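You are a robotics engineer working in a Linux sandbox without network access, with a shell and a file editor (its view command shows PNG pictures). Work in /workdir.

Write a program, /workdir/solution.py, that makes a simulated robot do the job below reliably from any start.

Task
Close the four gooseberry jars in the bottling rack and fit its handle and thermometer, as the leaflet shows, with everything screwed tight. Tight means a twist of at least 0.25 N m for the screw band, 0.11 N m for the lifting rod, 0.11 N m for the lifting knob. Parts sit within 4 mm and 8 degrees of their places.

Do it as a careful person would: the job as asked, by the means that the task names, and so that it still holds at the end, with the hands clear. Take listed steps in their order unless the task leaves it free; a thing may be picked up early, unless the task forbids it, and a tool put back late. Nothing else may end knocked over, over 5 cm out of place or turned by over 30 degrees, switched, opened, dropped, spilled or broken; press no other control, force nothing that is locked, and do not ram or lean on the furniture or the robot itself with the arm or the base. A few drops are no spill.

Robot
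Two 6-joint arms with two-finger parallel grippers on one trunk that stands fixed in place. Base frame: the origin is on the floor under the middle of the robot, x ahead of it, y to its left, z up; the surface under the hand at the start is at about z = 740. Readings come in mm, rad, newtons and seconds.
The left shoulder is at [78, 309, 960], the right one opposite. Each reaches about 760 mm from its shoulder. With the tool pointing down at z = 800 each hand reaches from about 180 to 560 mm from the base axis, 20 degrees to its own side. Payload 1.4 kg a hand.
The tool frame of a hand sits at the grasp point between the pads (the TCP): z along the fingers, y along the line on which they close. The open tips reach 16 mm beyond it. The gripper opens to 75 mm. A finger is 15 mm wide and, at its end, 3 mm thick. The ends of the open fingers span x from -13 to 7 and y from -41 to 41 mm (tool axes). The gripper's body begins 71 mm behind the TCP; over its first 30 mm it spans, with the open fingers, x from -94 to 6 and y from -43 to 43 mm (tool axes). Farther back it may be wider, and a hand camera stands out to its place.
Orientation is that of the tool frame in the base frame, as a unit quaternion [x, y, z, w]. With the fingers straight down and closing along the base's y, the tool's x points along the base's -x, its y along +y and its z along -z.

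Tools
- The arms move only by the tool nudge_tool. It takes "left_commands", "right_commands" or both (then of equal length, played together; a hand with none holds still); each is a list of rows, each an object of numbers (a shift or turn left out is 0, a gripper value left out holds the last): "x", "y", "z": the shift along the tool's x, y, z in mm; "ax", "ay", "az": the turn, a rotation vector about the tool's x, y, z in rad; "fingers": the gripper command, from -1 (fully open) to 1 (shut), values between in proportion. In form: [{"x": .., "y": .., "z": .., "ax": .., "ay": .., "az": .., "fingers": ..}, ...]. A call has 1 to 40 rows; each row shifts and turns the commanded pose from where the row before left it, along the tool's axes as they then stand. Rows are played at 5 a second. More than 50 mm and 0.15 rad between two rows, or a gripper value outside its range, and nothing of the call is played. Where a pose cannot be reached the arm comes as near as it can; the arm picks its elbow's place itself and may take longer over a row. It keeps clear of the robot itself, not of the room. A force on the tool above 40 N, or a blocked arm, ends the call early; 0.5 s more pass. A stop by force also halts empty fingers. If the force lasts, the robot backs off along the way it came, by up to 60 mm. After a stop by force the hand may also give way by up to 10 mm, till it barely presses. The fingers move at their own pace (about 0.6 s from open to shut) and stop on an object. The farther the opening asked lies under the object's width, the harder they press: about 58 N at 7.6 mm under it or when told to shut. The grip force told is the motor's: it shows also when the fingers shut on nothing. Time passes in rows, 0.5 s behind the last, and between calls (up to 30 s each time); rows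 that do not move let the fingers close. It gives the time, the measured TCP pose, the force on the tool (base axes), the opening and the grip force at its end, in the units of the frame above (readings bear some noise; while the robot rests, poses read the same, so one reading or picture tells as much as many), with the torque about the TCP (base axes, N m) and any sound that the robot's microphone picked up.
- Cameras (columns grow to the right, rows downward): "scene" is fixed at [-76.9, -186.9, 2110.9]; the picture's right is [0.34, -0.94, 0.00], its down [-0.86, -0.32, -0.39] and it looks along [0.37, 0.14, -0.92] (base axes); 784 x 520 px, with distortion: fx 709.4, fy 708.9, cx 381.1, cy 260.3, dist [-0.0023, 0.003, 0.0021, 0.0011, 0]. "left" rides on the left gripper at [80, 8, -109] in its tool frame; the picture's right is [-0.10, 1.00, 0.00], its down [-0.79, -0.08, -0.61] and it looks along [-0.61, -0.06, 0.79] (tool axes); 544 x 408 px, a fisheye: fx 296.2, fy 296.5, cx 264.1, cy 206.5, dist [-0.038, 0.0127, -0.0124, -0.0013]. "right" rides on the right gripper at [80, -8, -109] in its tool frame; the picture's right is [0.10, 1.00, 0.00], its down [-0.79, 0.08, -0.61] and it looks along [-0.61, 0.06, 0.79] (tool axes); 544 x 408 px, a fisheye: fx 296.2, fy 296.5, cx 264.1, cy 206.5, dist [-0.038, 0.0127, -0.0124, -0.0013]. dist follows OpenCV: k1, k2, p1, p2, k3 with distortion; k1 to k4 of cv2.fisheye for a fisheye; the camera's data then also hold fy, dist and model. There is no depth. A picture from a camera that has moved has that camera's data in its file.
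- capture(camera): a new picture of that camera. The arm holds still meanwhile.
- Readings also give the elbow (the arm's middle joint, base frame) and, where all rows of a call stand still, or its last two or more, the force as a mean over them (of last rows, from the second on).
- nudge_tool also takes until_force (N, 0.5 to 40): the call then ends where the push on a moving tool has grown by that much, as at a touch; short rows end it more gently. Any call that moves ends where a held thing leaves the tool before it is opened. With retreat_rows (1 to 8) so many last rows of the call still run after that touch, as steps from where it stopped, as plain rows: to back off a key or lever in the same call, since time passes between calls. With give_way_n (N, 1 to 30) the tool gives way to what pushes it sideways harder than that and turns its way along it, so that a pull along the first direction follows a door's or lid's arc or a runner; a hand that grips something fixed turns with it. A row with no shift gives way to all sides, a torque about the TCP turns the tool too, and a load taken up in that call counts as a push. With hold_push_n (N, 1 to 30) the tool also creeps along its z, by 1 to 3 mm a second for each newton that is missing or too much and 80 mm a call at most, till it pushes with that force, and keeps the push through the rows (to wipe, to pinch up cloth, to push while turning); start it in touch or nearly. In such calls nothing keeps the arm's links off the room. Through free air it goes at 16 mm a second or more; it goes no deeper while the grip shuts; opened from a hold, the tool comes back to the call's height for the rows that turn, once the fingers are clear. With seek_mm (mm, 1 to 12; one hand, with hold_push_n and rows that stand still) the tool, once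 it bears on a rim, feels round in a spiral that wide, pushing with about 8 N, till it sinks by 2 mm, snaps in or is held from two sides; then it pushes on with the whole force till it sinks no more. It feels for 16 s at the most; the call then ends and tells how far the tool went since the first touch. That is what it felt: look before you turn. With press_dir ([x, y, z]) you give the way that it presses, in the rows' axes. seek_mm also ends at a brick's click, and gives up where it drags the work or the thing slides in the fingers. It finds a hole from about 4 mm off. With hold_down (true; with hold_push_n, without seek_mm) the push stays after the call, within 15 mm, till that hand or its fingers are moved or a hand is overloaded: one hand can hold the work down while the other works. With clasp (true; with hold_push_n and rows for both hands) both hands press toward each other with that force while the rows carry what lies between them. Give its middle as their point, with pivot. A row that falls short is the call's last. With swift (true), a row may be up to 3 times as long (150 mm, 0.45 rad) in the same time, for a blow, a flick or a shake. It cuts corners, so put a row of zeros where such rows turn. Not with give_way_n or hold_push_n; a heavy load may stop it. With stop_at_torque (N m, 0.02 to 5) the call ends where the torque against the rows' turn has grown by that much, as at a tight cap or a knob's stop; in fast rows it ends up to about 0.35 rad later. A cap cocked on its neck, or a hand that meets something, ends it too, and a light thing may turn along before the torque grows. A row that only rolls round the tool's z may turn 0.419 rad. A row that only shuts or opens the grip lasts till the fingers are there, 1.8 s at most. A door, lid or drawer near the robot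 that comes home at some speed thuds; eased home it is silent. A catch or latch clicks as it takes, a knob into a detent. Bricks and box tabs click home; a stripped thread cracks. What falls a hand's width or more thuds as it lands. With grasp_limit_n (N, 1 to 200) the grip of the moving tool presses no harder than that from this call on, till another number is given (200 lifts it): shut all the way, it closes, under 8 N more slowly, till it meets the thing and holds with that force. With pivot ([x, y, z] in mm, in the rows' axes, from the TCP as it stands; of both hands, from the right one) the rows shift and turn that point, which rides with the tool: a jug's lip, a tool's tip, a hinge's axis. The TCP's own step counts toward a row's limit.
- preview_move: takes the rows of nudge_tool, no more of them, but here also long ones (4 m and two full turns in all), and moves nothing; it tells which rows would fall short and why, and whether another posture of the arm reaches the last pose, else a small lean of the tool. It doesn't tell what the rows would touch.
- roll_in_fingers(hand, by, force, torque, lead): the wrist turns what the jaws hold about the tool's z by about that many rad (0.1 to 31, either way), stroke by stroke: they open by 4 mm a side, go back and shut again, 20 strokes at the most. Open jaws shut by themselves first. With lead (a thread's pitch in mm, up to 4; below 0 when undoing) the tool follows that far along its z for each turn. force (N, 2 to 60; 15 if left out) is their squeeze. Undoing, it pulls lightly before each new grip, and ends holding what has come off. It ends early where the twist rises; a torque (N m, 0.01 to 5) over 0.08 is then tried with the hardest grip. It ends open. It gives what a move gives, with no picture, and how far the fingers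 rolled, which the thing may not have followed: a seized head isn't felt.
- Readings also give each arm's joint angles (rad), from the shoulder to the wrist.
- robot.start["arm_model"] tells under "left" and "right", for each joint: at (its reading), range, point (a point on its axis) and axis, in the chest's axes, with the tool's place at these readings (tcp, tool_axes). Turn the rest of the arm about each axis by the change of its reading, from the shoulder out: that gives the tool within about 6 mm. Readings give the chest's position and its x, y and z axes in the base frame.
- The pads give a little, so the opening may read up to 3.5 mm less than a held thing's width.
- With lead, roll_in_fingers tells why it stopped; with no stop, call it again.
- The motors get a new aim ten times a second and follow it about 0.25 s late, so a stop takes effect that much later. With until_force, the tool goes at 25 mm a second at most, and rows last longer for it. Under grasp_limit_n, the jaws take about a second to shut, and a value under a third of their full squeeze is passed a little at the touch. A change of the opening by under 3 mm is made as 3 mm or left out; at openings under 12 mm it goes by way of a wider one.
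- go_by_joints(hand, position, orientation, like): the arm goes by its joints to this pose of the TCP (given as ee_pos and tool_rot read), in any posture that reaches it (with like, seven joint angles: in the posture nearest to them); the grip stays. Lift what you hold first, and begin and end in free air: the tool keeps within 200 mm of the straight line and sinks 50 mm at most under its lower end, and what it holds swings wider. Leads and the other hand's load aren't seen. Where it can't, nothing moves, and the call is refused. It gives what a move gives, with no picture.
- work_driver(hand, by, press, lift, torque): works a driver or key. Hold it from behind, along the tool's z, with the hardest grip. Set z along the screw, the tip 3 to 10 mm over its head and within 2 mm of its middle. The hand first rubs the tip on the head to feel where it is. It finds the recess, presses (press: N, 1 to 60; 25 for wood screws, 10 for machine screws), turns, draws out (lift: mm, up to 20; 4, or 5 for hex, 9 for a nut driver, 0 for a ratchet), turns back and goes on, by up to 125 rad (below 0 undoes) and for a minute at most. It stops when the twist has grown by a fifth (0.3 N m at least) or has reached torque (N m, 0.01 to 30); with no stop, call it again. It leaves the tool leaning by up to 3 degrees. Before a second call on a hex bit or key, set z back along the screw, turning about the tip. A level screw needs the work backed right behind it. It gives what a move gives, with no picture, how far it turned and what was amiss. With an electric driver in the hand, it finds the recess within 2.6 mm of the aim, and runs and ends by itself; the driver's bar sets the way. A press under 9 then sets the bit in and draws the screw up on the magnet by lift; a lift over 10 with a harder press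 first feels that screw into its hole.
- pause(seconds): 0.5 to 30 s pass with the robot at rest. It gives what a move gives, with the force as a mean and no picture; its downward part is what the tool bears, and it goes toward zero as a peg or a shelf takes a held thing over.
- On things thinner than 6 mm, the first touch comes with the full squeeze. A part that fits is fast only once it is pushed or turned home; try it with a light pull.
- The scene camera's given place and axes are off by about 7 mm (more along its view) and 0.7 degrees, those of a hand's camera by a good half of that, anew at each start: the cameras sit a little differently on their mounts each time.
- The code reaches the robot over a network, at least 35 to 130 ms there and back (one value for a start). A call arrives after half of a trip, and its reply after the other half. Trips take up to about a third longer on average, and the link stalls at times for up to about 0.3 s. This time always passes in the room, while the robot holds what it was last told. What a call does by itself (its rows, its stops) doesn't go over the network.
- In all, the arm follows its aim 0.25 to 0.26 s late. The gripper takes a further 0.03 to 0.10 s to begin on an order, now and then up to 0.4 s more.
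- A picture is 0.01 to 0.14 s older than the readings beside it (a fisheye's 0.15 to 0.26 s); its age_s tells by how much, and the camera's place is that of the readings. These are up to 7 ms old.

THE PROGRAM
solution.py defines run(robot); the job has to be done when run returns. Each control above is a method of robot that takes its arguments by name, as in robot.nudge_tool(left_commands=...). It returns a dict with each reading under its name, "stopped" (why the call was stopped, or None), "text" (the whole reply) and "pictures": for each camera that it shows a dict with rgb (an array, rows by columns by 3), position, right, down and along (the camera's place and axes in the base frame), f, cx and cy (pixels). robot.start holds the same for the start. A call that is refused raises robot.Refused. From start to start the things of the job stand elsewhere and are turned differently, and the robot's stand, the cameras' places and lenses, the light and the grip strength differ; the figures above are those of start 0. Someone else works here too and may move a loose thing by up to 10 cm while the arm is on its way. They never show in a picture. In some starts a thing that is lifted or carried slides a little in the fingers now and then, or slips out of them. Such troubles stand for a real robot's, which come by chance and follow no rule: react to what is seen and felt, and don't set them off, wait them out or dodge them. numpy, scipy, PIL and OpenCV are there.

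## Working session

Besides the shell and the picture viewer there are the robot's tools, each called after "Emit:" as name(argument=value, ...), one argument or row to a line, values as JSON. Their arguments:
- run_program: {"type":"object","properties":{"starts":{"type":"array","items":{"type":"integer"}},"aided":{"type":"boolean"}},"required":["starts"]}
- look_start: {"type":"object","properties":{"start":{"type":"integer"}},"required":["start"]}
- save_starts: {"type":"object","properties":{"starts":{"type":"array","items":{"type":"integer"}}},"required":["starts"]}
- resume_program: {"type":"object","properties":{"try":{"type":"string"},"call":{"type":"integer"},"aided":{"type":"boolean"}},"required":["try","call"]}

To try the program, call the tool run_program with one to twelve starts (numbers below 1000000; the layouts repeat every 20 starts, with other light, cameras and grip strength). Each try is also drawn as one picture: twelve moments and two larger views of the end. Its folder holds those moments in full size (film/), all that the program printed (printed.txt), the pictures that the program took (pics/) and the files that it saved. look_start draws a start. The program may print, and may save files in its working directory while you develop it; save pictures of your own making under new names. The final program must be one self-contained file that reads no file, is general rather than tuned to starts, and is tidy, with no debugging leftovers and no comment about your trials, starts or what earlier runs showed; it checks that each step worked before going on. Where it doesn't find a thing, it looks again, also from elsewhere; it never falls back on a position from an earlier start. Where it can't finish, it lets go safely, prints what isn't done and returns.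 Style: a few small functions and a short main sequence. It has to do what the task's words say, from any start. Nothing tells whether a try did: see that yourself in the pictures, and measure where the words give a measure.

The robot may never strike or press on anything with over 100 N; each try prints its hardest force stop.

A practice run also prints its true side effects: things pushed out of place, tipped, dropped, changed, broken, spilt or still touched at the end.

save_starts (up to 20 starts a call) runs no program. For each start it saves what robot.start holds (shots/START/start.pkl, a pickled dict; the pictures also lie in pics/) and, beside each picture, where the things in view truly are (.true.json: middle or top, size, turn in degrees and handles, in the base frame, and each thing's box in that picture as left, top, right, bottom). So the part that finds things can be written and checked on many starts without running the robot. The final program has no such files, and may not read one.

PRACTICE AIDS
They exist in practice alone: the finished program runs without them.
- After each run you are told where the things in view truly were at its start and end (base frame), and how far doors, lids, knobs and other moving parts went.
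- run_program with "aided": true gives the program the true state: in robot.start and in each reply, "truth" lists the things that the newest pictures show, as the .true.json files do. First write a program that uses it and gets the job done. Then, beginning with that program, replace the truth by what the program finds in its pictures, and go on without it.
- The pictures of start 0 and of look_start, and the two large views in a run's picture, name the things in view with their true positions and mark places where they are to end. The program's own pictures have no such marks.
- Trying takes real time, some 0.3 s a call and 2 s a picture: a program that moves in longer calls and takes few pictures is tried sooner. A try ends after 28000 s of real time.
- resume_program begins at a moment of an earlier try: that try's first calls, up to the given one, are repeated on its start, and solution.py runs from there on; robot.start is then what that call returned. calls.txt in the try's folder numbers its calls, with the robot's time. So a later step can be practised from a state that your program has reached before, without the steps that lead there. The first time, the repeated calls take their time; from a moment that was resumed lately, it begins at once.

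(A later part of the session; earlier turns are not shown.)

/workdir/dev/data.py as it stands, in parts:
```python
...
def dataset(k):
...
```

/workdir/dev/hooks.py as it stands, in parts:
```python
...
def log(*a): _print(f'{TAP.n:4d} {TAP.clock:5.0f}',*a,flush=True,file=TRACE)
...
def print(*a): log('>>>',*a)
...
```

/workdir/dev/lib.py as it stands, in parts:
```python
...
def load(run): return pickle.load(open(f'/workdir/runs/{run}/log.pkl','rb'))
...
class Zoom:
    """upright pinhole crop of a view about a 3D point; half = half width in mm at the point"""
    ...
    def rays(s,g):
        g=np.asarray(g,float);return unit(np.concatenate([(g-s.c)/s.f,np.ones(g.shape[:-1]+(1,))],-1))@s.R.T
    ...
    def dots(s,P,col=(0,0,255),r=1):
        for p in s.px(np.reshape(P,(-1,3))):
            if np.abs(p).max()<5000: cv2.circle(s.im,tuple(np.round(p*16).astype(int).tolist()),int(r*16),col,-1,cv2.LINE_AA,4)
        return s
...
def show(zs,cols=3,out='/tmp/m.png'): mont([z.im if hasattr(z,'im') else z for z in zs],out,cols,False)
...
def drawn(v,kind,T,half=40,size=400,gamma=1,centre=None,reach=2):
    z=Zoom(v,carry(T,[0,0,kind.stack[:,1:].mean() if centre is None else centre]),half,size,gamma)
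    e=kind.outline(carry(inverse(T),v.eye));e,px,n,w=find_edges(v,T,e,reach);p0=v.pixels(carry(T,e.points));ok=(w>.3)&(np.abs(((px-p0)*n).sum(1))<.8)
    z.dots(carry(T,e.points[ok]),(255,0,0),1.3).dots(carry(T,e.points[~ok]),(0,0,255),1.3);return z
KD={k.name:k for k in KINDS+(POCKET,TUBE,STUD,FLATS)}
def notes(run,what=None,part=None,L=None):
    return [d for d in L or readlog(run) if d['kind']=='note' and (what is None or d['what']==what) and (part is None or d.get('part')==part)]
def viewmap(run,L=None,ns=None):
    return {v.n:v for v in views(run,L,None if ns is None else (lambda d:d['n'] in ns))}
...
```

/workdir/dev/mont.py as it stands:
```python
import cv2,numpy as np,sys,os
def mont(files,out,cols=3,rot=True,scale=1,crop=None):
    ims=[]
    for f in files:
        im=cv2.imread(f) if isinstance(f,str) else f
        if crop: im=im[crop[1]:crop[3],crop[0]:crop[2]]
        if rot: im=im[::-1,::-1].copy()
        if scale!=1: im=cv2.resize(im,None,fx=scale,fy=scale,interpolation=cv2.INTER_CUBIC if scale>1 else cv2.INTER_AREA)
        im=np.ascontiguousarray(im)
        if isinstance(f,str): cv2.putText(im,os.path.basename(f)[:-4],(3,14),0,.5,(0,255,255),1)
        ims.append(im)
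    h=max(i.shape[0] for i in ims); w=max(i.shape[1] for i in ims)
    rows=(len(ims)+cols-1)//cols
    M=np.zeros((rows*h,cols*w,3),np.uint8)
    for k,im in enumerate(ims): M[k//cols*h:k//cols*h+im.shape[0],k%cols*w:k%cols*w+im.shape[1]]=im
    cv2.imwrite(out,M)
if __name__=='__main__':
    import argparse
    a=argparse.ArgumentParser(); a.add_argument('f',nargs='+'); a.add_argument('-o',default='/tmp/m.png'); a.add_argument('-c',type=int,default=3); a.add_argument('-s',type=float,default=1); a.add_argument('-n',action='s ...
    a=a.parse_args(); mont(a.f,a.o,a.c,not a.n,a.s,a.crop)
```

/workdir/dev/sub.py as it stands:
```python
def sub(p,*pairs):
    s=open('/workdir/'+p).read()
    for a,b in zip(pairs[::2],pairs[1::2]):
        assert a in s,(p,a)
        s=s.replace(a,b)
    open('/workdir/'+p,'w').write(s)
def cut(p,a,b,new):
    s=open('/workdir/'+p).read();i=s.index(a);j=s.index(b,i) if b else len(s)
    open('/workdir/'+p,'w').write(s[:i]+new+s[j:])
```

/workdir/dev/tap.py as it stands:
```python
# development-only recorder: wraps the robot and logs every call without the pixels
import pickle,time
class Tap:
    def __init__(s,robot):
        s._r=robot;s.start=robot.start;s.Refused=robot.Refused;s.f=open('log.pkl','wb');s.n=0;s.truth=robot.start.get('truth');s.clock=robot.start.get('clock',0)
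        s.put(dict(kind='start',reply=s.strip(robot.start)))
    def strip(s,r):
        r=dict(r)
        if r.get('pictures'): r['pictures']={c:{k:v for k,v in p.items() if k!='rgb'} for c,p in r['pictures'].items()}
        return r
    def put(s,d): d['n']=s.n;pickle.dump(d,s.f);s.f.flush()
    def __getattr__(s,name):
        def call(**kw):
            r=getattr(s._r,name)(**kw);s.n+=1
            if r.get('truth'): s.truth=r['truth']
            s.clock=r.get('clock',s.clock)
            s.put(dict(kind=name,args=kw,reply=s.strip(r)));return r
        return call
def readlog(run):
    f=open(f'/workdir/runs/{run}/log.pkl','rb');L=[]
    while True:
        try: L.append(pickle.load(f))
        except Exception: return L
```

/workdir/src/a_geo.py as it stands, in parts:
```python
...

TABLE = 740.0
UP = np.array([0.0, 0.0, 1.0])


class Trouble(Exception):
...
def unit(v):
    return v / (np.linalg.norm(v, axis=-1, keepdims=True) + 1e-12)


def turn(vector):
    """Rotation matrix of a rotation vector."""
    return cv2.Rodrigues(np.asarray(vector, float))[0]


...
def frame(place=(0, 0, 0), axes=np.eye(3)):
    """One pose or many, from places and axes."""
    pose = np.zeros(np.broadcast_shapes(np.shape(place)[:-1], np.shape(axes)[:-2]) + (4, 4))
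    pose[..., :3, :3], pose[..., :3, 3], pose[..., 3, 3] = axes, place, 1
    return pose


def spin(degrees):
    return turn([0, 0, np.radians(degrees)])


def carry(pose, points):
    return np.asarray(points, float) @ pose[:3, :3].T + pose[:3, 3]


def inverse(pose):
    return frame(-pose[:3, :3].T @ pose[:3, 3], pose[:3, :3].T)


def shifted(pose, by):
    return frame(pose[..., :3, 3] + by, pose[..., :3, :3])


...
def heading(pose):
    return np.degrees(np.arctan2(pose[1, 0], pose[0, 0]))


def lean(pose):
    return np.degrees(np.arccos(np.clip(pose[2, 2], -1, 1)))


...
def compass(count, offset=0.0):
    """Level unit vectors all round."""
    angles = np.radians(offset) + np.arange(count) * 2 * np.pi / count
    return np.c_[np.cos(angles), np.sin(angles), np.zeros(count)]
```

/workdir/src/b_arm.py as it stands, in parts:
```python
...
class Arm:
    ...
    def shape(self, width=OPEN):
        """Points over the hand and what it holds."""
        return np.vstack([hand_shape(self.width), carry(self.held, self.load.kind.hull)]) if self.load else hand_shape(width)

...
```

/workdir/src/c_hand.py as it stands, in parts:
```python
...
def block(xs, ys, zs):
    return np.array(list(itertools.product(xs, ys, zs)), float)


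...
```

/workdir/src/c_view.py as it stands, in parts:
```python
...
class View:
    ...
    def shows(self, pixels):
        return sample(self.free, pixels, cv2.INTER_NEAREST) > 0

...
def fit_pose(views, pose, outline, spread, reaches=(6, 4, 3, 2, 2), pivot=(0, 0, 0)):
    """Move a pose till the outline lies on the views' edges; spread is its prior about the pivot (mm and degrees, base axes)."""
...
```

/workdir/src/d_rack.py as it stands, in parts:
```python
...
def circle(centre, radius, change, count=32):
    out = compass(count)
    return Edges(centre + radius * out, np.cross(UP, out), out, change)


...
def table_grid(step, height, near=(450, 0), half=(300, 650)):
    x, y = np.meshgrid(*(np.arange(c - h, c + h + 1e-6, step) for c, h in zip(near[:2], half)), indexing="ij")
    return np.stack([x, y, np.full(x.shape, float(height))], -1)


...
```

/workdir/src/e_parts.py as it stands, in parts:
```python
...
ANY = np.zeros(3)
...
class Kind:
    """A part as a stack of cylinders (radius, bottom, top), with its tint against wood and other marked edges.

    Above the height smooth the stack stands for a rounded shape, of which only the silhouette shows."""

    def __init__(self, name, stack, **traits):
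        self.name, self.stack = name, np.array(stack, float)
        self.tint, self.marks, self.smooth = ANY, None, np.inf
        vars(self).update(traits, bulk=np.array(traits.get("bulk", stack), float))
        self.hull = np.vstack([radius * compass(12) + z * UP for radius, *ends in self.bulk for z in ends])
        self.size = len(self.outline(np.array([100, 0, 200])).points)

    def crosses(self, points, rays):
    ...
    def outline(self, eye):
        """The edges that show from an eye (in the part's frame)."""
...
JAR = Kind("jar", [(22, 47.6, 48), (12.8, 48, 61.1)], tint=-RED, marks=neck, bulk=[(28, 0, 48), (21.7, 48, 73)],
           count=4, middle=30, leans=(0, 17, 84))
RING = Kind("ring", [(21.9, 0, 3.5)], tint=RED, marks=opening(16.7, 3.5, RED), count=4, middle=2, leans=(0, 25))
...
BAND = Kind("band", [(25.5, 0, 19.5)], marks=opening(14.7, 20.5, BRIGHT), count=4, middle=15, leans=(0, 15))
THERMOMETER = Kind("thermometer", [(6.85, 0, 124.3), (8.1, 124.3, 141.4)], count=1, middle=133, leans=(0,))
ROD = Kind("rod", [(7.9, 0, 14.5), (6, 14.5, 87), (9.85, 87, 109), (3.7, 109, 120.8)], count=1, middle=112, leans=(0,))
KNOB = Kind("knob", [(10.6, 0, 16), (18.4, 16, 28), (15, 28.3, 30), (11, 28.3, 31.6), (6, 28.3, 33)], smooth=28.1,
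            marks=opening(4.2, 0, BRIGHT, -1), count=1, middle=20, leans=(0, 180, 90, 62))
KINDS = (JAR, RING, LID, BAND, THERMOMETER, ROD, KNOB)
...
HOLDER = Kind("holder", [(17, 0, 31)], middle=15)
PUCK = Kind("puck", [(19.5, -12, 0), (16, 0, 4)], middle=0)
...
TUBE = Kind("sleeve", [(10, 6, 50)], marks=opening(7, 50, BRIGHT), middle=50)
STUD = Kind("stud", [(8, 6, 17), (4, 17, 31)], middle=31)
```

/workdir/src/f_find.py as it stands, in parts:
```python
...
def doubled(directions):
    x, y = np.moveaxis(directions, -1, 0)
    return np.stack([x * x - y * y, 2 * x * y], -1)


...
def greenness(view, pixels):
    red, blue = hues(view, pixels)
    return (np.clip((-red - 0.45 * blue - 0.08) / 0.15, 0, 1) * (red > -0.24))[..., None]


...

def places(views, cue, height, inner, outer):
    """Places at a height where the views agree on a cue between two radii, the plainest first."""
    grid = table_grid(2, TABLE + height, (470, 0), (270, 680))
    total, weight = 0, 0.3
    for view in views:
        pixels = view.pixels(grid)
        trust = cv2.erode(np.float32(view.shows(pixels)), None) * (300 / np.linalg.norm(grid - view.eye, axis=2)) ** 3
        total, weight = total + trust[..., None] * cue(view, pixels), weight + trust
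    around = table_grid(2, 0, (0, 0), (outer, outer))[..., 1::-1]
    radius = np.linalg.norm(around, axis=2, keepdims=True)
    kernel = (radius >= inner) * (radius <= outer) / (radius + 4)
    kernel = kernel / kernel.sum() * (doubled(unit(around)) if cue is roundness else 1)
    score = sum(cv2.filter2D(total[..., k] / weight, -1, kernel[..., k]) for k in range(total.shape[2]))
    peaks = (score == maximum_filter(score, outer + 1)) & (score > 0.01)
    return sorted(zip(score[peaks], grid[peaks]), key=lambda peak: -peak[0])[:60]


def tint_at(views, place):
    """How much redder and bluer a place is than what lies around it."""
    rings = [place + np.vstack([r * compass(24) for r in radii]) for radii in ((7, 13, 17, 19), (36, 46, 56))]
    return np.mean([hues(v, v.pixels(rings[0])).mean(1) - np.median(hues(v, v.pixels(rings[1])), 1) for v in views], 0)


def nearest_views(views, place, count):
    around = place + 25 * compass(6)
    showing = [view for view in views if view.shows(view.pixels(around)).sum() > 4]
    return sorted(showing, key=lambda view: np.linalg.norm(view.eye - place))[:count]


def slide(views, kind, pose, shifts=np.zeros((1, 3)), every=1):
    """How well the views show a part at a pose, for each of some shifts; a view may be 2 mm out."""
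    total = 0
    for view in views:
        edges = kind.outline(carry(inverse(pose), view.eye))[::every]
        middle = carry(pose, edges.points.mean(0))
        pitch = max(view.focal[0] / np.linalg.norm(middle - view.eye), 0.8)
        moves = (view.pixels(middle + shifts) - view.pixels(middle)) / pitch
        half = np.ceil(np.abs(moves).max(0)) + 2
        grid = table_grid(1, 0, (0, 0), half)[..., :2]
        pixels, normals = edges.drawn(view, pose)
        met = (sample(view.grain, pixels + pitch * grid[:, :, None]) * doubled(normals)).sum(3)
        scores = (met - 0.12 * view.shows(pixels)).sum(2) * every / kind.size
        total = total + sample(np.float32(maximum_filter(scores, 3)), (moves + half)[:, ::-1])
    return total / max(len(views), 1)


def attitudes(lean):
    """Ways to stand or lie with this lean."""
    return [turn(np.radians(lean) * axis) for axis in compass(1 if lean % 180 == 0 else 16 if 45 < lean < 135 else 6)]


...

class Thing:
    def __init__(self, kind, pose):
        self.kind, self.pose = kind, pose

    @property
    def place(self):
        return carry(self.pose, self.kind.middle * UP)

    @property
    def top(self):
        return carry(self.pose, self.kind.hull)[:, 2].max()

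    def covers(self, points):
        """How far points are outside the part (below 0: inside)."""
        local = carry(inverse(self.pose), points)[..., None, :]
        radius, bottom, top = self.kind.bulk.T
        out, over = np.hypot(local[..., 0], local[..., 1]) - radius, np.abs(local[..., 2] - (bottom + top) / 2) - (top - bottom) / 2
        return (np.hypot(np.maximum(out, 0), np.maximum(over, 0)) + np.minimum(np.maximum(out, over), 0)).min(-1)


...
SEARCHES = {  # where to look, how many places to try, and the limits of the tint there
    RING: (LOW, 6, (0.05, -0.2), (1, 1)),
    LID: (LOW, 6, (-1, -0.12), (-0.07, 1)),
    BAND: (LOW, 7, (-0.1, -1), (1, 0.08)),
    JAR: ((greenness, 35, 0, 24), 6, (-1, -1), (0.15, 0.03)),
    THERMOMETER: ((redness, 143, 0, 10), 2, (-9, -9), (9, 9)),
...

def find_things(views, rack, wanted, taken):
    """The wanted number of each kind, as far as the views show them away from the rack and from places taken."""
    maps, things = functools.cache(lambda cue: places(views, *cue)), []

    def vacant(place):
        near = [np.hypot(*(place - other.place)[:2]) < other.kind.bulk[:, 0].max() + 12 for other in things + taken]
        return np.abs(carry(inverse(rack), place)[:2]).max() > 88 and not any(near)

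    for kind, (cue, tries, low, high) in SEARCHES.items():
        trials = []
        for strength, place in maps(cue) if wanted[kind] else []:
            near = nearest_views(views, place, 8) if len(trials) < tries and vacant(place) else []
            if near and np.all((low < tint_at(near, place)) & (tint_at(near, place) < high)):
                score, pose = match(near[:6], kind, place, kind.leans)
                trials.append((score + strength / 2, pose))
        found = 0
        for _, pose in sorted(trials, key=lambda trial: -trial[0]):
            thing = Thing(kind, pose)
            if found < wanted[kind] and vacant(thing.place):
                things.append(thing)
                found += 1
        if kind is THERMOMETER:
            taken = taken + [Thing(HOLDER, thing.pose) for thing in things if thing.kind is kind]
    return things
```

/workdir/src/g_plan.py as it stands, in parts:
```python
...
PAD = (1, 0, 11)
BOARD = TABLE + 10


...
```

```bash
cd /workdir && cat > /tmp/e.py <<'EOF'
from sub import *
sub('src/e_parts.py',
 'self.tint, self.marks, self.smooth = ANY, None, np.inf','self.tint, self.marks, self.smooth, self.rests = ANY, None, np.inf, (0,)',
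 'count=1, middle=133, leans=(0,))','count=1, middle=133, leans=(0,),\n                   rests=(90,))',
 'count=1, middle=112, leans=(0,))','count=1, middle=112, leans=(0,),\n           rests=(0, 90))',
 'leans=(0, 180, 90, 62))','leans=(0, 180, 90, 62), rests=(0, 90))',
 'STUD = Kind("stud", [(8, 6, 17), (4, 17, 31)], middle=31)','STUD = Kind("stud", [(8, 6, 19.5), (3.7, 19.5, 33)], middle=33)',
 'Above the height smooth the stack stands for a rounded shape, of which only the silhouette shows."""',
 'Above the height smooth the stack stands for a rounded shape, of which only the silhouette shows.\n    It may be found with any of its leans, and may be put down with any of its rests (degrees)."""')
cut('src/f_find.py','def places(','def tint_at','''def steepness(view, pixels):
    colours = cv2.GaussianBlur(np.log(view.colours(pixels) + 20), (0, 0), 2.2)
    return np.sqrt(sum(cv2.Sobel(colours, -1, 1 - k, k) ** 2 for k in (0, 1)).sum(2, keepdims=True))


def mosaic(views, cue, height):
    """A grid over the table at a height, and what the views together show of a cue there."""
    grid = table_grid(2, TABLE + height, (470, 0), (270, 680))
    total, weight = 0, 0.3
    for view in views:
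        pixels = view.pixels(grid)
        trust = cv2.erode(np.float32(view.shows(pixels)), None, iterations=5 if cue is steepness else 1)
        trust = trust * (300 / np.linalg.norm(grid - view.eye, axis=2)) ** 3
        total, weight = total + trust[..., None] * cue(view, pixels), weight + trust
    return grid, total / weight[..., None]


def places(views, cue, height, inner, outer):
    """Places at a height where the views agree on a cue between two radii, the plainest first."""
    grid, shown = mosaic(views, cue, height)
    around = table_grid(2, 0, (0, 0), (outer, outer))[..., 1::-1]
    radius = np.linalg.norm(around, axis=2, keepdims=True)
    kernel = (radius >= inner) * (radius <= outer) / (radius + 4)
    kernel = kernel / kernel.sum() * (doubled(unit(around)) if cue is roundness else 1)
    score = sum(cv2.filter2D(shown[..., k], -1, kernel[..., k]) for k in range(shown.shape[2]))
    peaks = (score == maximum_filter(score, outer + 1)) & (score > 0.01)
    return sorted(zip(score[peaks], grid[peaks]), key=lambda peak: -peak[0])[:60]


def plain_spots(views):
    """Places in front of the robot round which no edge of a board or of anything else shows."""
    grid, shown = mosaic(views, steepness, 5)
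    edges = cv2.dilate(np.float32(shown), cv2.getStructuringElement(cv2.MORPH_ELLIPSE, (35, 35)))[::10, ::10]
    spots = grid[::10, ::10]
    near = (np.abs(spots[..., 0] - 420) < 150) & (np.abs(spots[..., 1]) < 480)
    return spots[near & (edges < np.percentile(edges[near], 25))]


''')
cut('src/f_find.py','def attitudes(','class Thing','''def likeness(views, kind, pose):
    """How plainly the views show a part at a pose; a jar's faint edges are helped by the green of its contents."""
    score = np.max(slide(views, kind, pose))
    if kind is JAR and views:
        inside = carry(pose, np.vstack([17 * compass(8) + z * UP for z in (10, 25, 40)]))
        score += 0.1 * np.mean([greenness(view, view.pixels(inside)) for view in views])
    return score


def attitudes(lean):
    """Ways to stand or lie with this lean."""
    return [turn(np.radians(lean) * axis) for axis in compass(1 if lean % 180 == 0 else 16 if 45 < lean < 135 else 6)]


def resting(kind, axes, place, level):
    """The part's pose with its blob over a place and its lowest point on a level."""
    pose = frame(place - axes @ (kind.middle * UP), axes)
    return shifted(pose, (level - carry(pose, kind.hull)[:, 2].min()) * UP)


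SHIFTS = block(np.arange(-14, 15, 2), np.arange(-14, 15, 2), np.arange(-12, 17, 2))
STANDING = [2, 2, 0.5, 0.01, 0.01, 0.01]


def levelled(views, kind, pose):
    """Where a part all but stands on the table, a board or a puck: a list with its pose, fitted anew as standing there."""
    levels = [level for level in (TABLE, BOARD, PUCK_TOP)[:3 if kind is RING else 2] if abs(level - pose[2, 3]) < 7 and lean(pose) < 12]
    starts = [resting(kind, spin(heading(pose)), carry(pose, kind.middle * UP), level) for level in levels]
    return [fit_pose(views, start, kind.outline, STANDING, (5, 4, 3, 2, 2)).pose for start in starts]


def best_match(views, kind, poses):
    """The best score and pose of a part near any of some poses; standing level is the likeliest."""
    trials = []
    for pose in poses:
        scores = slide(views, kind, pose, SHIFTS, 2) + np.zeros(len(SHIFTS))
        trials.append((scores.max(), shifted(pose, SHIFTS[scores.argmax()])))
    best = sorted(trials, key=lambda trial: -trial[0])[:4]
    poses = [fit_pose(views, pose, kind.outline, [4, 4, 4, 8, 8, 8], (5, 4, 3, 2), kind.middle * UP).pose for _, pose in best]
    trials = [(likeness(views, kind, pose), pose) for pose in poses]
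    pose = max(trials, key=lambda trial: trial[0])[1]
    trials += [(1.15 * likeness(views, kind, pose) + 0.01, pose) for pose in levelled(views, kind, pose)]
    return max(trials, key=lambda trial: trial[0])


def starts(kind, place):
    """The ways in which a part may rest on the table at a place."""
    return [resting(kind, axes, place, TABLE + 8) for lean in kind.leans for axes in attitudes(lean)]


''')
sub('src/f_find.py','starts = [resting(kind, spin(heading(pose)), carry(pose, kind.middle * UP), level) for level in levels]\n    return [fit_pose(views, start, kind.outline, STANDING, (5, 4, 3, 2, 2)).pose for start in starts]',
 'poses = [resting(kind, spin(heading(pose)), carry(pose, kind.middle * UP), level) for level in levels]\n    return [fit_pose(views, pose, kind.outline, STANDING, (5, 4, 3, 2, 2)).pose for pose in poses]')
cut('src/f_find.py','def find_things(',None,'''STANDS = {RING: (PUCK, PUCK_TOP), THERMOMETER: (HOLDER, BOARD)}


def in_rack(rack, place):
    return np.abs(carry(inverse(rack), place)[:2]).max() < 88


def find_things(views, rack, wanted, taken):
    """The wanted number of each kind, as far as the views show them away from the rack and from places taken."""
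    maps, things = functools.cache(lambda cue: places(views, *cue)), []

    def vacant(kind, place):
        others = [other for other in things + taken if other.kind is not STANDS.get(kind, [None])[0]]
        near = [np.hypot(*(place - other.place)[:2]) < other.kind.bulk[:, 0].max() + 12 for other in others]
        return not in_rack(rack, place) and not any(near)

    for kind, (cue, tries, low, high) in SEARCHES.items():
        trials = []
        for strength, place in maps(cue) if wanted[kind] else []:
            near = nearest_views(views, place, 8) if len(trials) < tries and vacant(kind, place) else []
            if near and np.all((low < tint_at(near, place)) & (tint_at(near, place) < high)):
                score, pose = best_match(near[:6], kind, starts(kind, place))
                trials.append((score + strength / 2, Thing(kind, pose)))
        for _, thing in sorted(trials, key=lambda trial: -trial[0]):
            if sum(other.kind is kind for other in things) < wanted[kind] and vacant(kind, thing.place):
                things.append(thing)
        taken = taken + [Thing(HOLDER, thing.pose) for thing in things if thing.kind is kind is THERMOMETER]
    return things
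''')
sub('src/a_geo.py','TABLE = 740.0\n','TABLE = 740.0\nBOARD = TABLE + 10\nPUCK_TOP = BOARD + 12\n')
sub('src/g_plan.py','BOARD = TABLE + 10\n','')
EOF
dev/py /tmp/e.py && cat > dev/det.py <<'EOF'
import sys;sys.path.insert(0,'/workdir/dev')
from data import *
for k in map(int,sys.argv[1:]):
    V,rack,T,M,C=dataset(k);t0=time.time()
    th=find_things(V,rack,{kd:kd.count for kd in KINDS},[]);out=[]
    for kd in KINDS:
        l=[t for t in th if t.kind is kd];out.append(f"{kd.name[:3]}{len(l)} {100*min([likeness(nearest_views(V,t.place,6),kd,t.pose) for t in l] or [0]):.0f}")
    miss=[(t['name'],t['centre'],t['tilt']) for t in T[1:] if not any(x.kind.name in t['name'] and np.linalg.norm(carry(x.pose,t['size'][2]/2*UP)-carry(M,t['centre']))<6 for x in th)]
    err=[]
    for t in T[1:]:
        x=min(th,key=lambda x:np.linalg.norm(x.place-carry(M,t['centre'])))
        if abs(lean(x.pose)-t['tilt'])>5.5: err.append(f"{x.kind.name}:{t['tilt']}/{lean(x.pose):.0f}")
    sp=plain_spots(V)
    print(k,' '.join(out),miss,*err,'knob',th[-1].place.round(),round(lean(th[-1].pose)),'rod',th[-2].pose[:3,3].round(),round(time.time()-t0),flush=True)
    pickle.dump(dict(things=[(t.kind.name,t.pose) for t in th],spots=sp,rack=rack),open(f'/workdir/dev/cache/things{k}.pkl','wb'))
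    g,sh=mosaic(V,steepness,5);im=cv2.cvtColor(np.uint8(np.clip(sh[...,0]*1000,0,255)),cv2.COLOR_GRAY2BGR)
    for p in sp: cv2.circle(im,(int((p[1]+680)/2),int((p[0]-200)/2)),2,(0,0,255),-1)
    cv2.imwrite(f'/tmp/sp{k}.png',im[::-1,::-1])
EOF
(dev/py det.py 0 1 2 3 4 5 6 7 8 9 > /tmp/o1 2>&1 &  dev/py det.py 10 11 12 13 14 15 16 18 19 > /tmp/o2 2>&1; wait); cat /tmp/o1 /tmp/o2
```

```text
0 jar4 24 rin4 40 lid4 28 ban4 40 the1 23 rod1 26 kno1 33 [('rubber ring', [510.0, 85.0, 764.0], 0)] ring:0/24 knob [367. 373. 760.] 0 rod [361. 230. 750.] 31
1 jar4 25 rin4 43 lid4 12 ban4 35 the1 23 rod1 31 kno1 73 [] ring:0/14 lid:0/13 knob [643. 151. 781.] 62 rod [361. 282. 750.] 55
2 jar4 9 rin4 37 lid4 23 ban4 43 the1 17 rod1 27 kno1 35 [('gooseberry jar', [594.0, -266.0, 766.0], 90), ('rubber ring', [535.0, -15.0, 764.0], 0)] ring:0/19 ring:0/18 knob [ 333. -113.  760.] 0 rod [458. 137. 748.] 30
3 jar4 26 rin4 39 lid4 21 ban4 44 the1 22 rod1 27 kno1 27 [] ring:0/13 ring:0/22 lid:22/16 knob [460. 176. 770.] 0 rod [410. 186. 750.] 34
4 jar4 26 rin4 35 lid4 29 ban4 48 the1 24 rod1 20 kno1 82 [('gooseberry jar', [439.0, -321.0, 776.0], 0), ('gooseberry jar', [316.0, -339.0, 776.0], 0)] jar:0/23 jar:0/18 knob [256. 393. 779.] 90 rod [363. 380. 749.] 62
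5 jar4 24 rin4 37 lid4 30 ban4 44 the1 24 rod1 31 kno1 29 [] knob [442. 297. 760.] 0 rod [411. 185. 749.] 27
6 jar4 26 rin4 44 lid4 26 ban4 42 the1 22 rod1 16 kno1 22 [] lid:0/18 lid:0/13 knob [585. 597. 752.] 177 rod [408. 489. 751.] 29
7 jar4 10 rin4 37 lid4 19 ban4 40 the1 22 rod1 27 kno1 36 [('gooseberry jar', [510.0, -36.0, 773.0], 79), ('gooseberry jar', [716.0, -142.0, 776.0], 0), ('rubber ring', [610.0, 235.0, 764.0], 0), ('screw band', [460.0, -233.0, 760.0], 0)] jar:79/13 jar:0/19 ring:0/25 knob [513. 387. 770.] 0 rod [462. 382. 750.] 31
8 jar4 21 rin4 42 lid4 32 ban4 44 the1 25 rod1 28 kno1 35 [] ring:0/22 knob [340. 352. 760.] 0 rod [358. 236. 751.] 32
9 jar4 12 rin4 45 lid4 7 ban4 41 the1 23 rod1 24 kno1 51 [('gooseberry jar', [494.0, -106.0, 786.0], 0), ('glass lid', [410.0, 310.0, 761.0], 0), ('gooseberry jar', [624.0, -149.0, 782.0], 16), ('rubber ring', [485.0, 235.0, 764.0], 0), ('rubber ring', [560.0, 235.0, 764.0], 0), ('bottling thermometer', [560.0, 385.0, 821.0], 0), ('screw band', [315.0, -247.0, 760.0], 0)] jar:0/17 jar:16/84 ring:0/32 ring:0/14 knob [482. 405. 770.] 0 rod [411. 384. 750.] 55
10 jar4 26 rin4 36 lid4 23 ban4 40 the1 18 rod1 21 kno1 41 [('rubber ring', [485.0, 135.0, 764.0], 0), ('screw band', [410.0, -333.0, 760.0], 0)] ring:0/18 knob [639. 279. 753.] 92 rod [407. 288. 750.] 32
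11 jar4 26 rin4 40 lid4 21 ban4 39 the1 21 rod1 27 kno1 38 [] ring:0/22 knob [502. 374. 752.] 177 rod [449. 269. 750.] 32
12 jar4 15 rin4 46 lid4 30 ban4 43 the1 23 rod1 28 kno1 53 [('gooseberry jar', [571.0, -312.0, 782.0], 17)] jar:17/0 ring:0/21 knob [282. 392. 751.] 179 rod [369. 277. 750.] 29
13 jar4 25 rin4 35 lid4 30 ban4 40 the1 22 rod1 21 kno1 32 [('glass lid', [281.0, 301.0, 752.0], 5), ('rubber ring', [485.0, 135.0, 764.0], 0), ('rubber ring', [560.0, 135.0, 764.0], 0), ('glass lid', [500.0, 377.0, 751.0], 0)] ring:0/20 ring:0/22 knob [421. 427. 760.] 0 rod [407. 292. 750.] 30
14 jar4 21 rin4 36 lid4 22 ban4 31 the1 13 rod1 19 kno1 35 [] lid:36/26 ring:0/23 knob [ 375. -110.  762.] 178 rod [462. 133. 750.] 35
15 jar4 23 rin4 41 lid4 22 ban4 42 the1 17 rod1 24 kno1 25 [] ring:0/18 knob [611. 511. 754.] 178 rod [450. 408. 751.] 34
16 jar4 25 rin4 45 lid4 33 ban4 42 the1 22 rod1 28 kno1 46 [('screw band', [679.0, -554.0, 750.0], 0)] knob [ 333. -109.  763.] 176 rod [458. 136. 750.] 31
18 jar4 12 rin4 38 lid4 28 ban4 38 the1 19 rod1 25 kno1 33 [('gooseberry jar', [627.0, -257.0, 782.0], 14)] ring:0/13 jar:14/0 ring:0/21 knob [397. 395. 760.] 0 rod [407. 287. 750.] 28
19 jar4 28 rin4 42 lid4 28 ban4 43 the1 21 rod1 32 kno1 37 [] knob [337. 481. 760.] 0 rod [408. 384. 750.] 29
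```

```bash
cd /workdir && cat > /tmp/a.py <<'EOF'
from data import *
for k in (1,4,9,2):
    V,rack,T,M,C=dataset(k)
    D=pickle.load(open(f'/workdir/dev/cache/things{k}.pkl','rb'))
    for n,p in D['things']:
        kd=KD[n]
        if lean(p)>10 and n in('knob','jar','ring'):
            P=carry(p,kd.middle*UP);N=nearest_views(V,P,6)
            cnt=[len(kd.outline(carry(inverse(p),v.eye)).points) for v in N]
            t=min(T[1:],key=lambda t:np.linalg.norm(carry(M,t['centre'])-P));c=carry(M,t['centre'])
            s=''
            if n in t['name']:
                q=frame([*c[:2],t['foot_top_z'][0]]);q=fit_pose(N,q,kd.outline,STANDING,(5,4,3,2,2)).pose
                s=f"true-up {likeness(N,kd,q):.2f} {[len(kd.outline(carry(inverse(q),v.eye)).points) for v in N]} tilt {t['tilt']} d {P-carry(q,kd.middle*UP)}"
            print(k,n,round(lean(p)),'size',kd.size,cnt,f'{likeness(N,kd,p):.2f}',s)
EOF
dev/py /tmp/a.py
```

```text
1 ring 14 size 98 [99, 97, 97, 98, 97, 97] 0.54 true-up 0.51 [96, 99, 99, 99, 99, 99] tilt 0 d [ 0.45 -0.06 -2.69]
1 jar 15 size 161 [170, 156, 170, 156, 171, 171] 0.29 true-up 0.11 [172, 165, 172, 164, 172, 172] tilt 14 d [-0.22 -0.27  9.11]
1 knob 62 size 60 [195, 149, 177, 142, 197, 76] 0.73 
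4 jar 18 size 161 [177, 178, 177, 178, 177, 177] 0.37 true-up 0.20 [184, 186, 184, 186, 186, 183] tilt 0 d [ 7.45  4.82 13.89]
4 jar 23 size 161 [174, 177, 177, 174, 177, 174] 0.30 true-up 0.25 [174, 174, 174, 174, 175, 175] tilt 0 d [11.79  4.41  7.6 ]
4 knob 90 size 60 [128, 129, 199, 196, 180, 193] 0.82 
9 ring 32 size 98 [98, 98, 99, 98, 98, 98] 0.50 true-up 0.46 [99, 99, 100, 99, 99, 99] tilt 0 d [ 1.49 -0.23 -6.26]
9 ring 14 size 98 [100, 100, 100, 100, 100, 100] 0.51 true-up 0.47 [101, 101, 101, 101, 101, 101] tilt 0 d [-6.38  0.4   5.38]
9 jar 11 size 161 [164, 164, 164, 164, 164, 162] 0.31 true-up 0.08 [164, 164, 172, 172, 164, 164] tilt 9 d [-0.17 -0.31  7.69]
9 jar 84 size 161 [122, 123, 122, 123, 123, 123] 0.12 true-up 0.07 [157, 157, 157, 157, 157, 157] tilt 16 d [0.54 0.41 7.92]
9 jar 17 size 161 [165, 164, 165, 165, 165, 166] 0.13 true-up 0.16 [156, 156, 156, 156, 156, 156] tilt 0 d [  8.18 -10.01  -5.18]
2 ring 19 size 98 [99, 99, 100, 100, 99, 100] 0.47 true-up 0.41 [101, 101, 100, 101, 100, 101] tilt 0 d [ 0.95 -0.07 -5.03]
2 ring 18 size 98 [100, 100, 100, 100, 100, 100] 0.42 true-up 0.41 [101, 101, 100, 100, 101, 101] tilt 0 d [ 0.81 -0.13 -4.74]
2 jar 87 size 161 [151, 156, 175, 176, 154, 176] 0.09 true-up 0.02 [164, 159, 161, 173, 160, 159] tilt 90 d [-3.23  0.1  -3.84]
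```

```bash
cd /workdir && cat > /tmp/a.py <<'EOF'
from data import *
Z=[]
for k,P0 in ((4,(439,-321)),(9,(624,-149)),(9,(494,-106))):
    V,rack,T,M,C=dataset(k)
    D=pickle.load(open(f'/workdir/dev/cache/things{k}.pkl','rb'))
    t=min(T[1:],key=lambda t:np.hypot(*(np.array(t['centre'][:2])-P0)));c=carry(M,t['centre'])
    p=min([p for n,p in D['things'] if n=='jar'],key=lambda p:np.linalg.norm(p[:3,3]-c))
    N=nearest_views(V,c,6);q=frame([*c[:2],t['foot_top_z'][0]]);q=fit_pose(N,q,JAR.outline,STANDING,(5,4,3,2,2)).pose
    print(t,q[:3,3],p[:3,3],lean(p),[round(float(np.max(slide([v],JAR,q))),2) for v in N],[round(float(np.max(slide([v],JAR,p))),2) for v in N])
    for v in N[:2]: Z+=[drawn(v,JAR,p,55,300),drawn(v,JAR,q,55,300)]
show(Z,4)
EOF
dev/py /tmp/a.py
```

```text
{'name': 'gooseberry jar', 'centre': [439.0, -321.0, 776.0], 'size': [52.0, 60.0, 73.0], 'yaw': -50.0, 'tilt': 0, 'foot_top_z': [740.0, 813.0], 'box': [587, 352, 637, 396]} [ 437.74 -326.75  740.56] [ 460.71 -318.1   750.65] 23.48271593626584 [0.24, 0.18, 0.24, 0.24, 0.2, 0.22] [0.34, 0.21, 0.34, 0.32, 0.28, 0.31]
{'name': 'gooseberry jar', 'centre': [624.0, -149.0, 782.0], 'size': [52.0, 60.0, 73.0], 'yaw': -136.0, 'tilt': 16, 'foot_top_z': [737.0, 828.0], 'box': [375, 114, 403, 151]} [ 621.57 -151.64  737.15] [ 594.02 -141.13  772.13] 84.35801787469636 [-0.03, -0.01, -0.0, -0.02, 0.01, -0.01] [0.05, 0.03, 0.03, 0.03, 0.1, 0.08]
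{'name': 'gooseberry jar', 'centre': [494.0, -106.0, 786.0], 'size': [52.0, 60.0, 73.0], 'yaw': 134.0, 'tilt': 0, 'foot_top_z': [750.0, 823.0], 'box': [402, 167, 432, 202]} [ 492.51 -107.86  749.36] [ 506.89 -123.82  745.44] 16.635897171255184 [0.08, 0.08, 0.11, 0.11, 0.17, 0.07] [0.06, 0.04, 0.09, 0.05, 0.1, 0.05]
```

View /tmp/m.png

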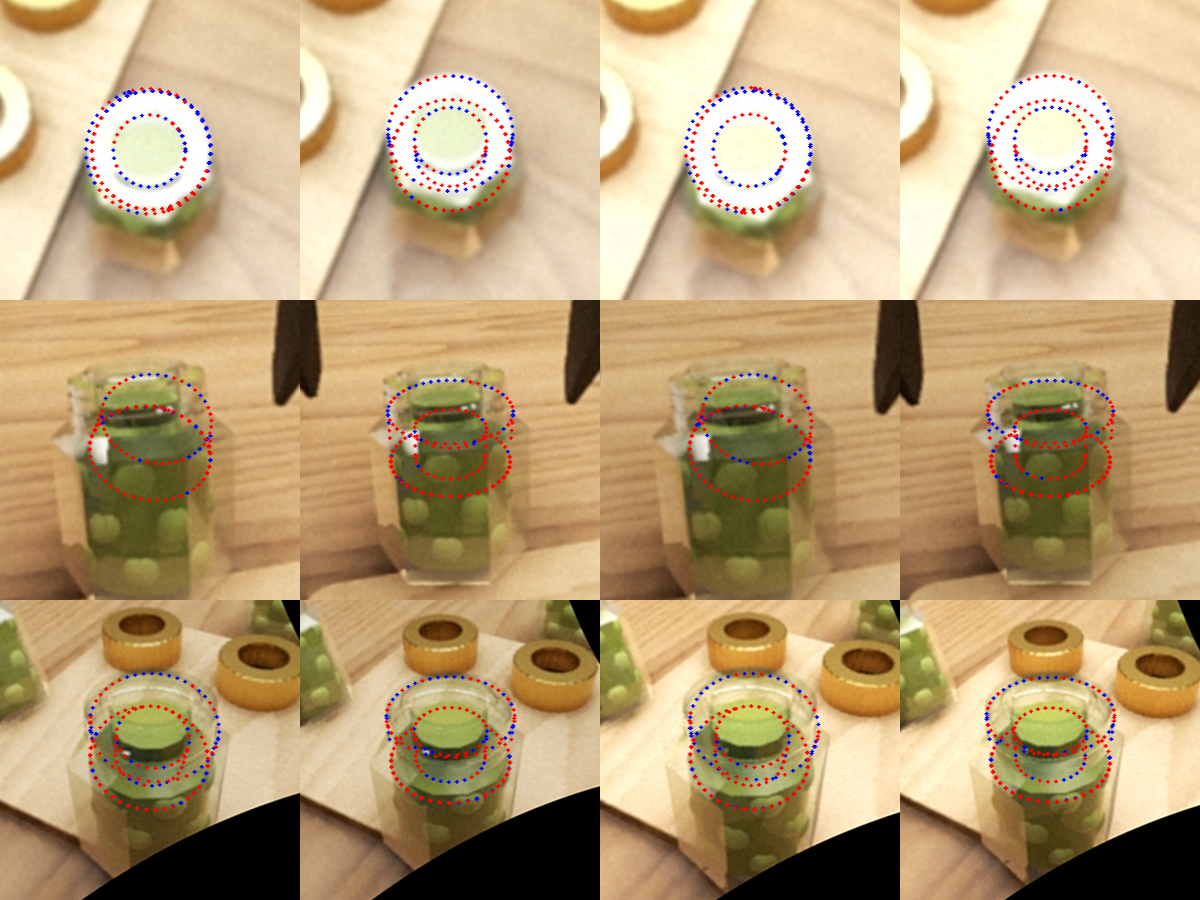

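```bash
cd /workdir && cat > /tmp/a.py <<'EOF'
from data import *
Z=[];CONT=Kind('c',[(22,4,48),(12.8,48,61)],smooth=-1)
for k,P0 in ((4,(439,-321)),(9,(494,-106)),(0,(324,-470)),(5,(500,-400)),(13,(400,-400)),(2,(594,-266)),(18,(400,-400)),(12,(400,-400))):
    V,rack,T,M,C=dataset(k)
    t=min([t for t in T if 'jar' in t['name']],key=lambda t:np.hypot(*(np.array(t['centre'][:2])-P0)));c=carry(M,t['centre'])
    N=nearest_views(V,c,6);q=frame([*c[:2],t['foot_top_z'][0]]);q=fit_pose(N,q,JAR.outline,STANDING,(5,4,3,2,2)).pose
    v=N[0];z=Zoom(v,c,55,250);g=np.stack(np.meshgrid(np.arange(250),np.arange(250)),-1);px=v.pixels(z.eye+z.rays(g)*100)
    e=CONT.outline(carry(inverse(q),v.eye));Z.append(z.im.copy());z.im=cv2.cvtColor(np.uint8(255*greenness(v,px)[...,0]),cv2.COLOR_GRAY2BGR);z.dots(carry(q,e.points));Z.append(z.im)
show(Z,4)
EOF
dev/py /tmp/a.py
```

```text
(no output)
```

View /tmp/m.png

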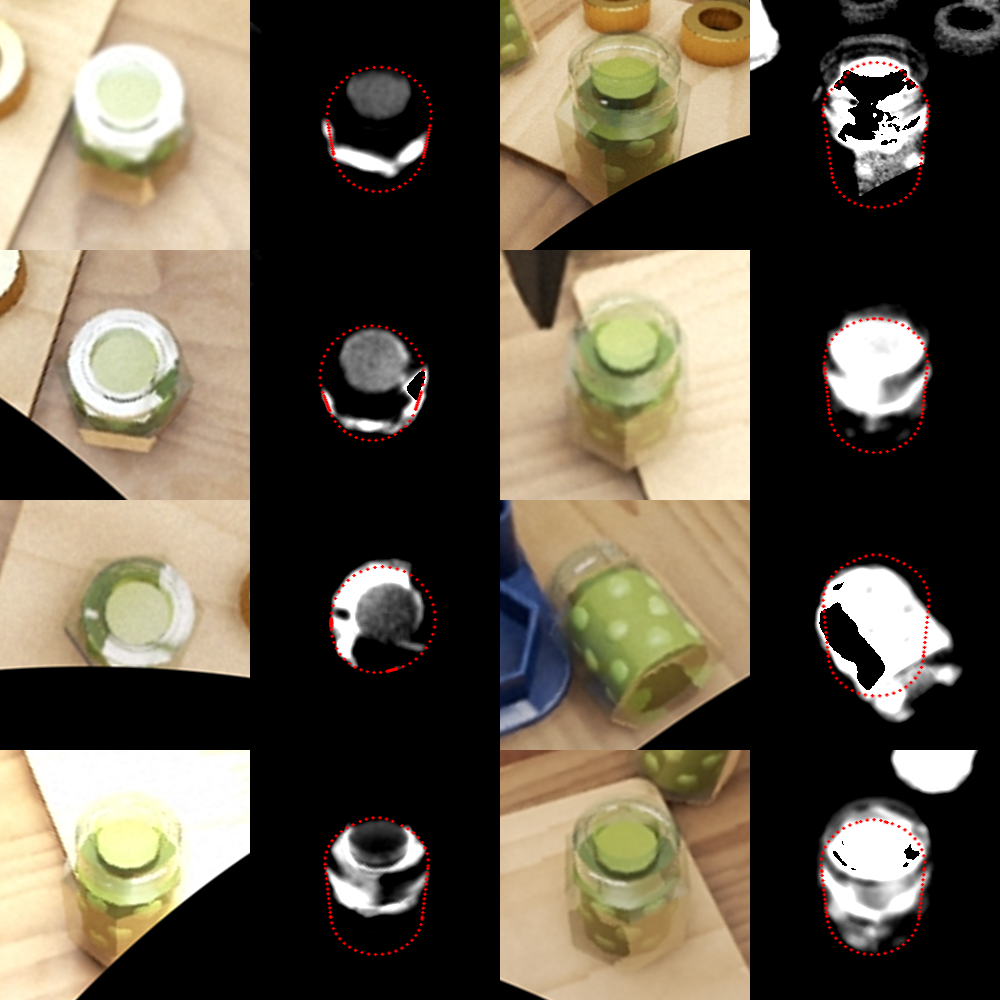

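```bash
cd /workdir && cat > /tmp/e.py <<'EOF'
from sub import *
sub('src/f_find.py',
'''        scores = (met - 0.12 * view.shows(pixels)).sum(2) * every / kind.size
''','''        scores = (met - 0.12 * view.shows(pixels)) @ np.minimum(2.8 / crowding(pixels / pitch, normals), every) / kind.size
''',
'def slide(','''def crowding(points, normals):
    """How many edge points lie along with each one; edges that fall together in a picture count once."""
    apart = points[:, None] - points
    return np.exp(-(apart * normals).sum(2) ** 2 / 4 - (apart ** 2).sum(2) / 25).sum(1)


def slide(''')
cut('src/f_find.py','def levelled(','def starts(','''def levelled(views, kind, poses):
    """Where a part nearly stands on the table, a board or a puck: its poses, fitted anew as standing there."""
    standing = {}
    for pose, level in itertools.product(poses, (TABLE, BOARD, PUCK_TOP)[:3 if kind is RING else 2]):
        if abs(level - pose[2, 3]) < 9 and lean(pose) < 35:
            standing.setdefault(level, resting(kind, spin(heading(pose)), carry(pose, kind.middle * UP), level))
    return [fit_pose(views, pose, kind.outline, STANDING, (5, 4, 3, 2, 2)).pose for pose in standing.values()]


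def best_match(views, kind, poses):
    """The best score and pose of a part near any of some poses; standing level is the likeliest."""
    trials = []
    for pose in poses:
        scores = slide(views, kind, pose, SHIFTS, 2) + np.zeros(len(SHIFTS))
        trials.append((scores.max() * (1.2 if lean(pose) < 1 else 1), shifted(pose, SHIFTS[scores.argmax()])))
    best = [pose for _, pose in sorted(trials, key=lambda trial: -trial[0])[:4]]
    poses = [fit_pose(views, pose, kind.outline, [4, 4, 4, 8, 8, 8], (5, 4, 3, 2), kind.middle * UP).pose for pose in best]
    trials = [(likeness(views, kind, pose), pose) for pose in poses + levelled(views, kind, sorted(best + poses, key=lean))]
    return max(trials, key=lambda trial: trial[0] + (0.03 + 0.1 * abs(trial[0])) * (lean(trial[1]) < 0.1))


''')
EOF
dev/py /tmp/e.py; (dev/py det.py 0 1 2 3 4 5 6 7 8 9 > /tmp/o1 2>&1 &  dev/py det.py 10 11 12 13 14 15 16 18 19 > /tmp/o2 2>&1; wait); cat /tmp/o1 /tmp/o2 | sed 's/gooseberry //g;s/rubber //g;s/\.0//g;s/ rod \[.*//'
```

```text
0 jar4 17 rin4 32 lid4 18 ban4 35 the1 19 rod1 17 kno1 25 [] knob [367. 373. 760.] 0
1 jar4 19 rin4 35 lid4 9 ban4 29 the1 21 rod1 16 kno1 32 [] knob [465. 395. 760.] 0
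2 jar4 9 rin4 29 lid4 14 ban4 31 the1 13 rod1 15 kno1 26 [('jar', [594, -266, 766], 90)] knob [ 333. -113.  760.] 0
3 jar4 17 rin4 32 lid4 12 ban4 36 the1 18 rod1 18 kno1 23 [] knob [460. 176. 770.] 0
4 jar4 15 rin4 29 lid4 20 ban4 44 the1 17 rod1 11 kno1 28 [('jar', [439, -321, 776], 0)] knob [476. 444. 759.] 0
5 jar4 16 rin4 31 lid4 19 ban4 35 the1 19 rod1 20 kno1 23 [] knob [442. 297. 760.] 0
6 jar4 17 rin4 32 lid4 14 ban4 35 the1 15 rod1 10 kno1 14 [] knob [586. 597. 752.] 179
7 jar4 8 rin4 30 lid4 9 ban4 33 the1 17 rod1 18 kno1 27 [('jar', [510, -36, 773], 79), ('jar', [716, -142, 776], 0), ('screw band', [460, -233, 760], 0)] jar:79/0 jar:0/19 knob [513. 387. 770.] 0
8 jar4 12 rin4 33 lid4 23 ban4 35 the1 19 rod1 18 kno1 27 [] jar:12/0 knob [340. 352. 760.] 0
9 jar4 5 rin4 36 lid4 0 ban4 37 the1 20 rod1 13 kno1 41 [('jar', [494, -106, 786], 0), ('glass lid', [410, 310, 761], 0), ('jar', [624, -149, 782], 16), ('ring', [485, 235, 764], 0), ('ring', [560, 235, 764], 0), ('glass lid', [544, 481, 751], 0), ('bottling thermometer', [560, 385, 821], 0), ('screw band', [315, -247, 760], 0)] jar:16/0 knob [482. 405. 770.] 0
10 jar4 19 rin4 28 lid4 12 ban4 34 the1 12 rod1 14 kno1 23 [('screw band', [410, -333, 760], 0)] knob [639. 279. 753.] 92
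11 jar4 18 rin4 26 lid4 14 ban4 24 the1 15 rod1 18 kno1 28 [] knob [502. 374. 752.] 177
12 jar4 12 rin4 36 lid4 21 ban4 39 the1 17 rod1 17 kno1 37 [('jar', [571, -312, 782], 17)] jar:13/0 jar:17/0 knob [282. 392. 751.] 179
13 jar4 18 rin4 27 lid4 20 ban4 33 the1 16 rod1 14 kno1 26 [('glass lid', [281, 301, 752], 5), ('glass lid', [500, 377, 751], 0)] knob [421. 427. 760.] 0
14 jar4 14 rin4 30 lid4 15 ban4 19 the1 11 rod1 16 kno1 28 [] lid:36/26 knob [ 375. -110.  760.] 0
15 jar4 15 rin4 31 lid4 11 ban4 31 the1 13 rod1 16 kno1 13 [] knob [611. 511. 754.] 178
16 jar4 16 rin4 34 lid4 18 ban4 22 the1 17 rod1 20 kno1 30 [('screw band', [679, -554, 750], 0)] knob [ 333. -109.  760.] 0
18 jar4 10 rin4 30 lid4 17 ban4 33 the1 13 rod1 15 kno1 26 [('jar', [627, -257, 782], 14)] jar:14/0 knob [397. 395. 760.] 0
19 jar4 20 rin4 34 lid4 19 ban4 39 the1 17 rod1 21 kno1 27 [] knob [337. 481. 760.] 0
```

```bash
cd /workdir && cat > dev/insp.py <<'EOF'
from lib import *
def cases(run):
    L=readlog(run);k=int(run.split('start')[1])%20;T=json.load(open(f'/workdir/shots/{k}/pics/000_scene.true.json'))['things']
    N=[d for d in notes(run,'inspect',L=L) if d['ok']];VM=viewmap(run,L,{n for d in N for n in d['views']})
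    for d in N:
        kd=KD[d['part']];P=carry(d['pose'],kd.middle*UP);t=[t for t in T if kd.name in t['name'] and np.hypot(*(np.array(t['centre'][:2])-P[:2]))<20]
        yield kd,d,[VM[n] for n in d['views']],(t or [None])[0]
if __name__=='__main__':
  for run in sys.argv[2:]:
    out=[]
    for kd,d,V,t in cases(run):
        if kd.name not in sys.argv[1]: continue
        P=carry(d['pose'],kd.middle*UP)+[5,-4,0]
        s,p=best_match(V,kd,starts(kd,P));q=carry(p,t['size'][2]/2*UP)-t['centre'] if t else p[:3,3]*[0,0,1]
        out.append(f"{kd.name[:3]} {100*s:.0f} l{lean(p):.0f}/{t['tilt'] if t else '?'} {np.round(q).astype(int)}")
    print(run,' | '.join(out),flush=True)
EOF
dev/py insp.py jar,lid,knob,band,ring,rod,thermometer 038_start1 038_start4 038_start8 > /tmp/o1 2>&1 & dev/py insp.py jar,lid,knob,band,ring,rod,thermometer 038_start9 038_start13 > /tmp/o2 2>&1; wait; cat /tmp/o1 /tmp/o2
```

```text
038_start1 jar 21 l0/0 [-1 -4  1] | jar 19 l0/? [  0   0 751] | jar 22 l14/14 [-1 -3  2] | jar 20 l15/? [  0   0 749] | jar 21 l14/? [  0   0 747] | jar 23 l0/0 [ 0 -5  1] | jar 18 l0/0 [ 1 -4  0] | rin 38 l0/0 [ 1 -4  1] | rin 35 l0/0 [ 1 -5  1] | rin 36 l0/0 [ 1 -5  0] | rin 35 l0/0 [ 0 -5  0]
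038_start4 the 20 l0/0 [ 3 -6  0] | rod 15 l0/? [  0   0 749] | kno 28 l0/? [  0   0 740] | kno -1 l63/? [  0   0 754] | kno 4 l63/? [  0   0 747] | kno 5 l59/? [  0   0 742] | kno 3 l89/? [  0   0 755] | kno 5 l58/? [  0   0 745] | kno 4 l88/? [  0   0 754] | kno 18 l0/? [  0   0 740]
038_start8 jar 21 l0/0 [-1  0  0] | jar 21 l1/0 [-2 -2  4] | jar 17 l0/0 [ 0 -1  1] | jar 11 l0/12 [ 0  0 -5] | rin 28 l0/0 [-2  0  1] | rin 41 l1/? [  0   0 755] | rin 34 l0/0 [ 0 -1  0] | rin 37 l0/0 [-1  0  1] | rin 35 l0/0 [0 2 1] | rin 38 l0/? [  0   0 740] | lid 24 l0/0 [0 1 0] | lid 28 l0/0 [0 0 0] | lid 5 l0/0 [-1  1  0] | ban 38 l0/? [  0   0 750] | ban 37 l0/? [  0   0 749] | ban 39 l0/0 [ 0 -2  1] | ban 43 l0/0 [ 0 -3  1] | the 23 l0/0 [-2  2  1] | rod 20 l0/? [  0   0 750] | kno 35 l0/? [  0   0 740] | kno 30 l0/? [  0   0 741] | kno 19 l64/? [  0   0 752] | kno 16 l63/? [  0   0 753]
038_start9 jar 24 l11/9 [-2 -2  2] | jar 19 l0/0 [-2 -1  0] | jar 11 l0/16 [ 4 -1 -5] | jar 15 l0/? [  0   0 739] | jar 16 l0/? [  0   0 739] | lid 22 l0/0 [-1 -1  0] | lid 21 l0/0 [-2 -4  0] | lid 21 l0/0 [ 0 -1  0] | ban 14 l0/? [  0   0 750] | ban 39 l0/? [  0   0 750] | ban 38 l0/0 [ 0 -4  1] | ban 36 l0/0 [ 0 -2  2] | the 19 l0/0 [-1 -3  0] | rod 16 l0/? [  0   0 751] | kno 37 l0/? [  0   0 750]
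038_start13 the 23 l0/0 [-2  7  0] | rod 17 l0/? [  0   0 750] | kno 31 l0/? [  0   0 740]
```

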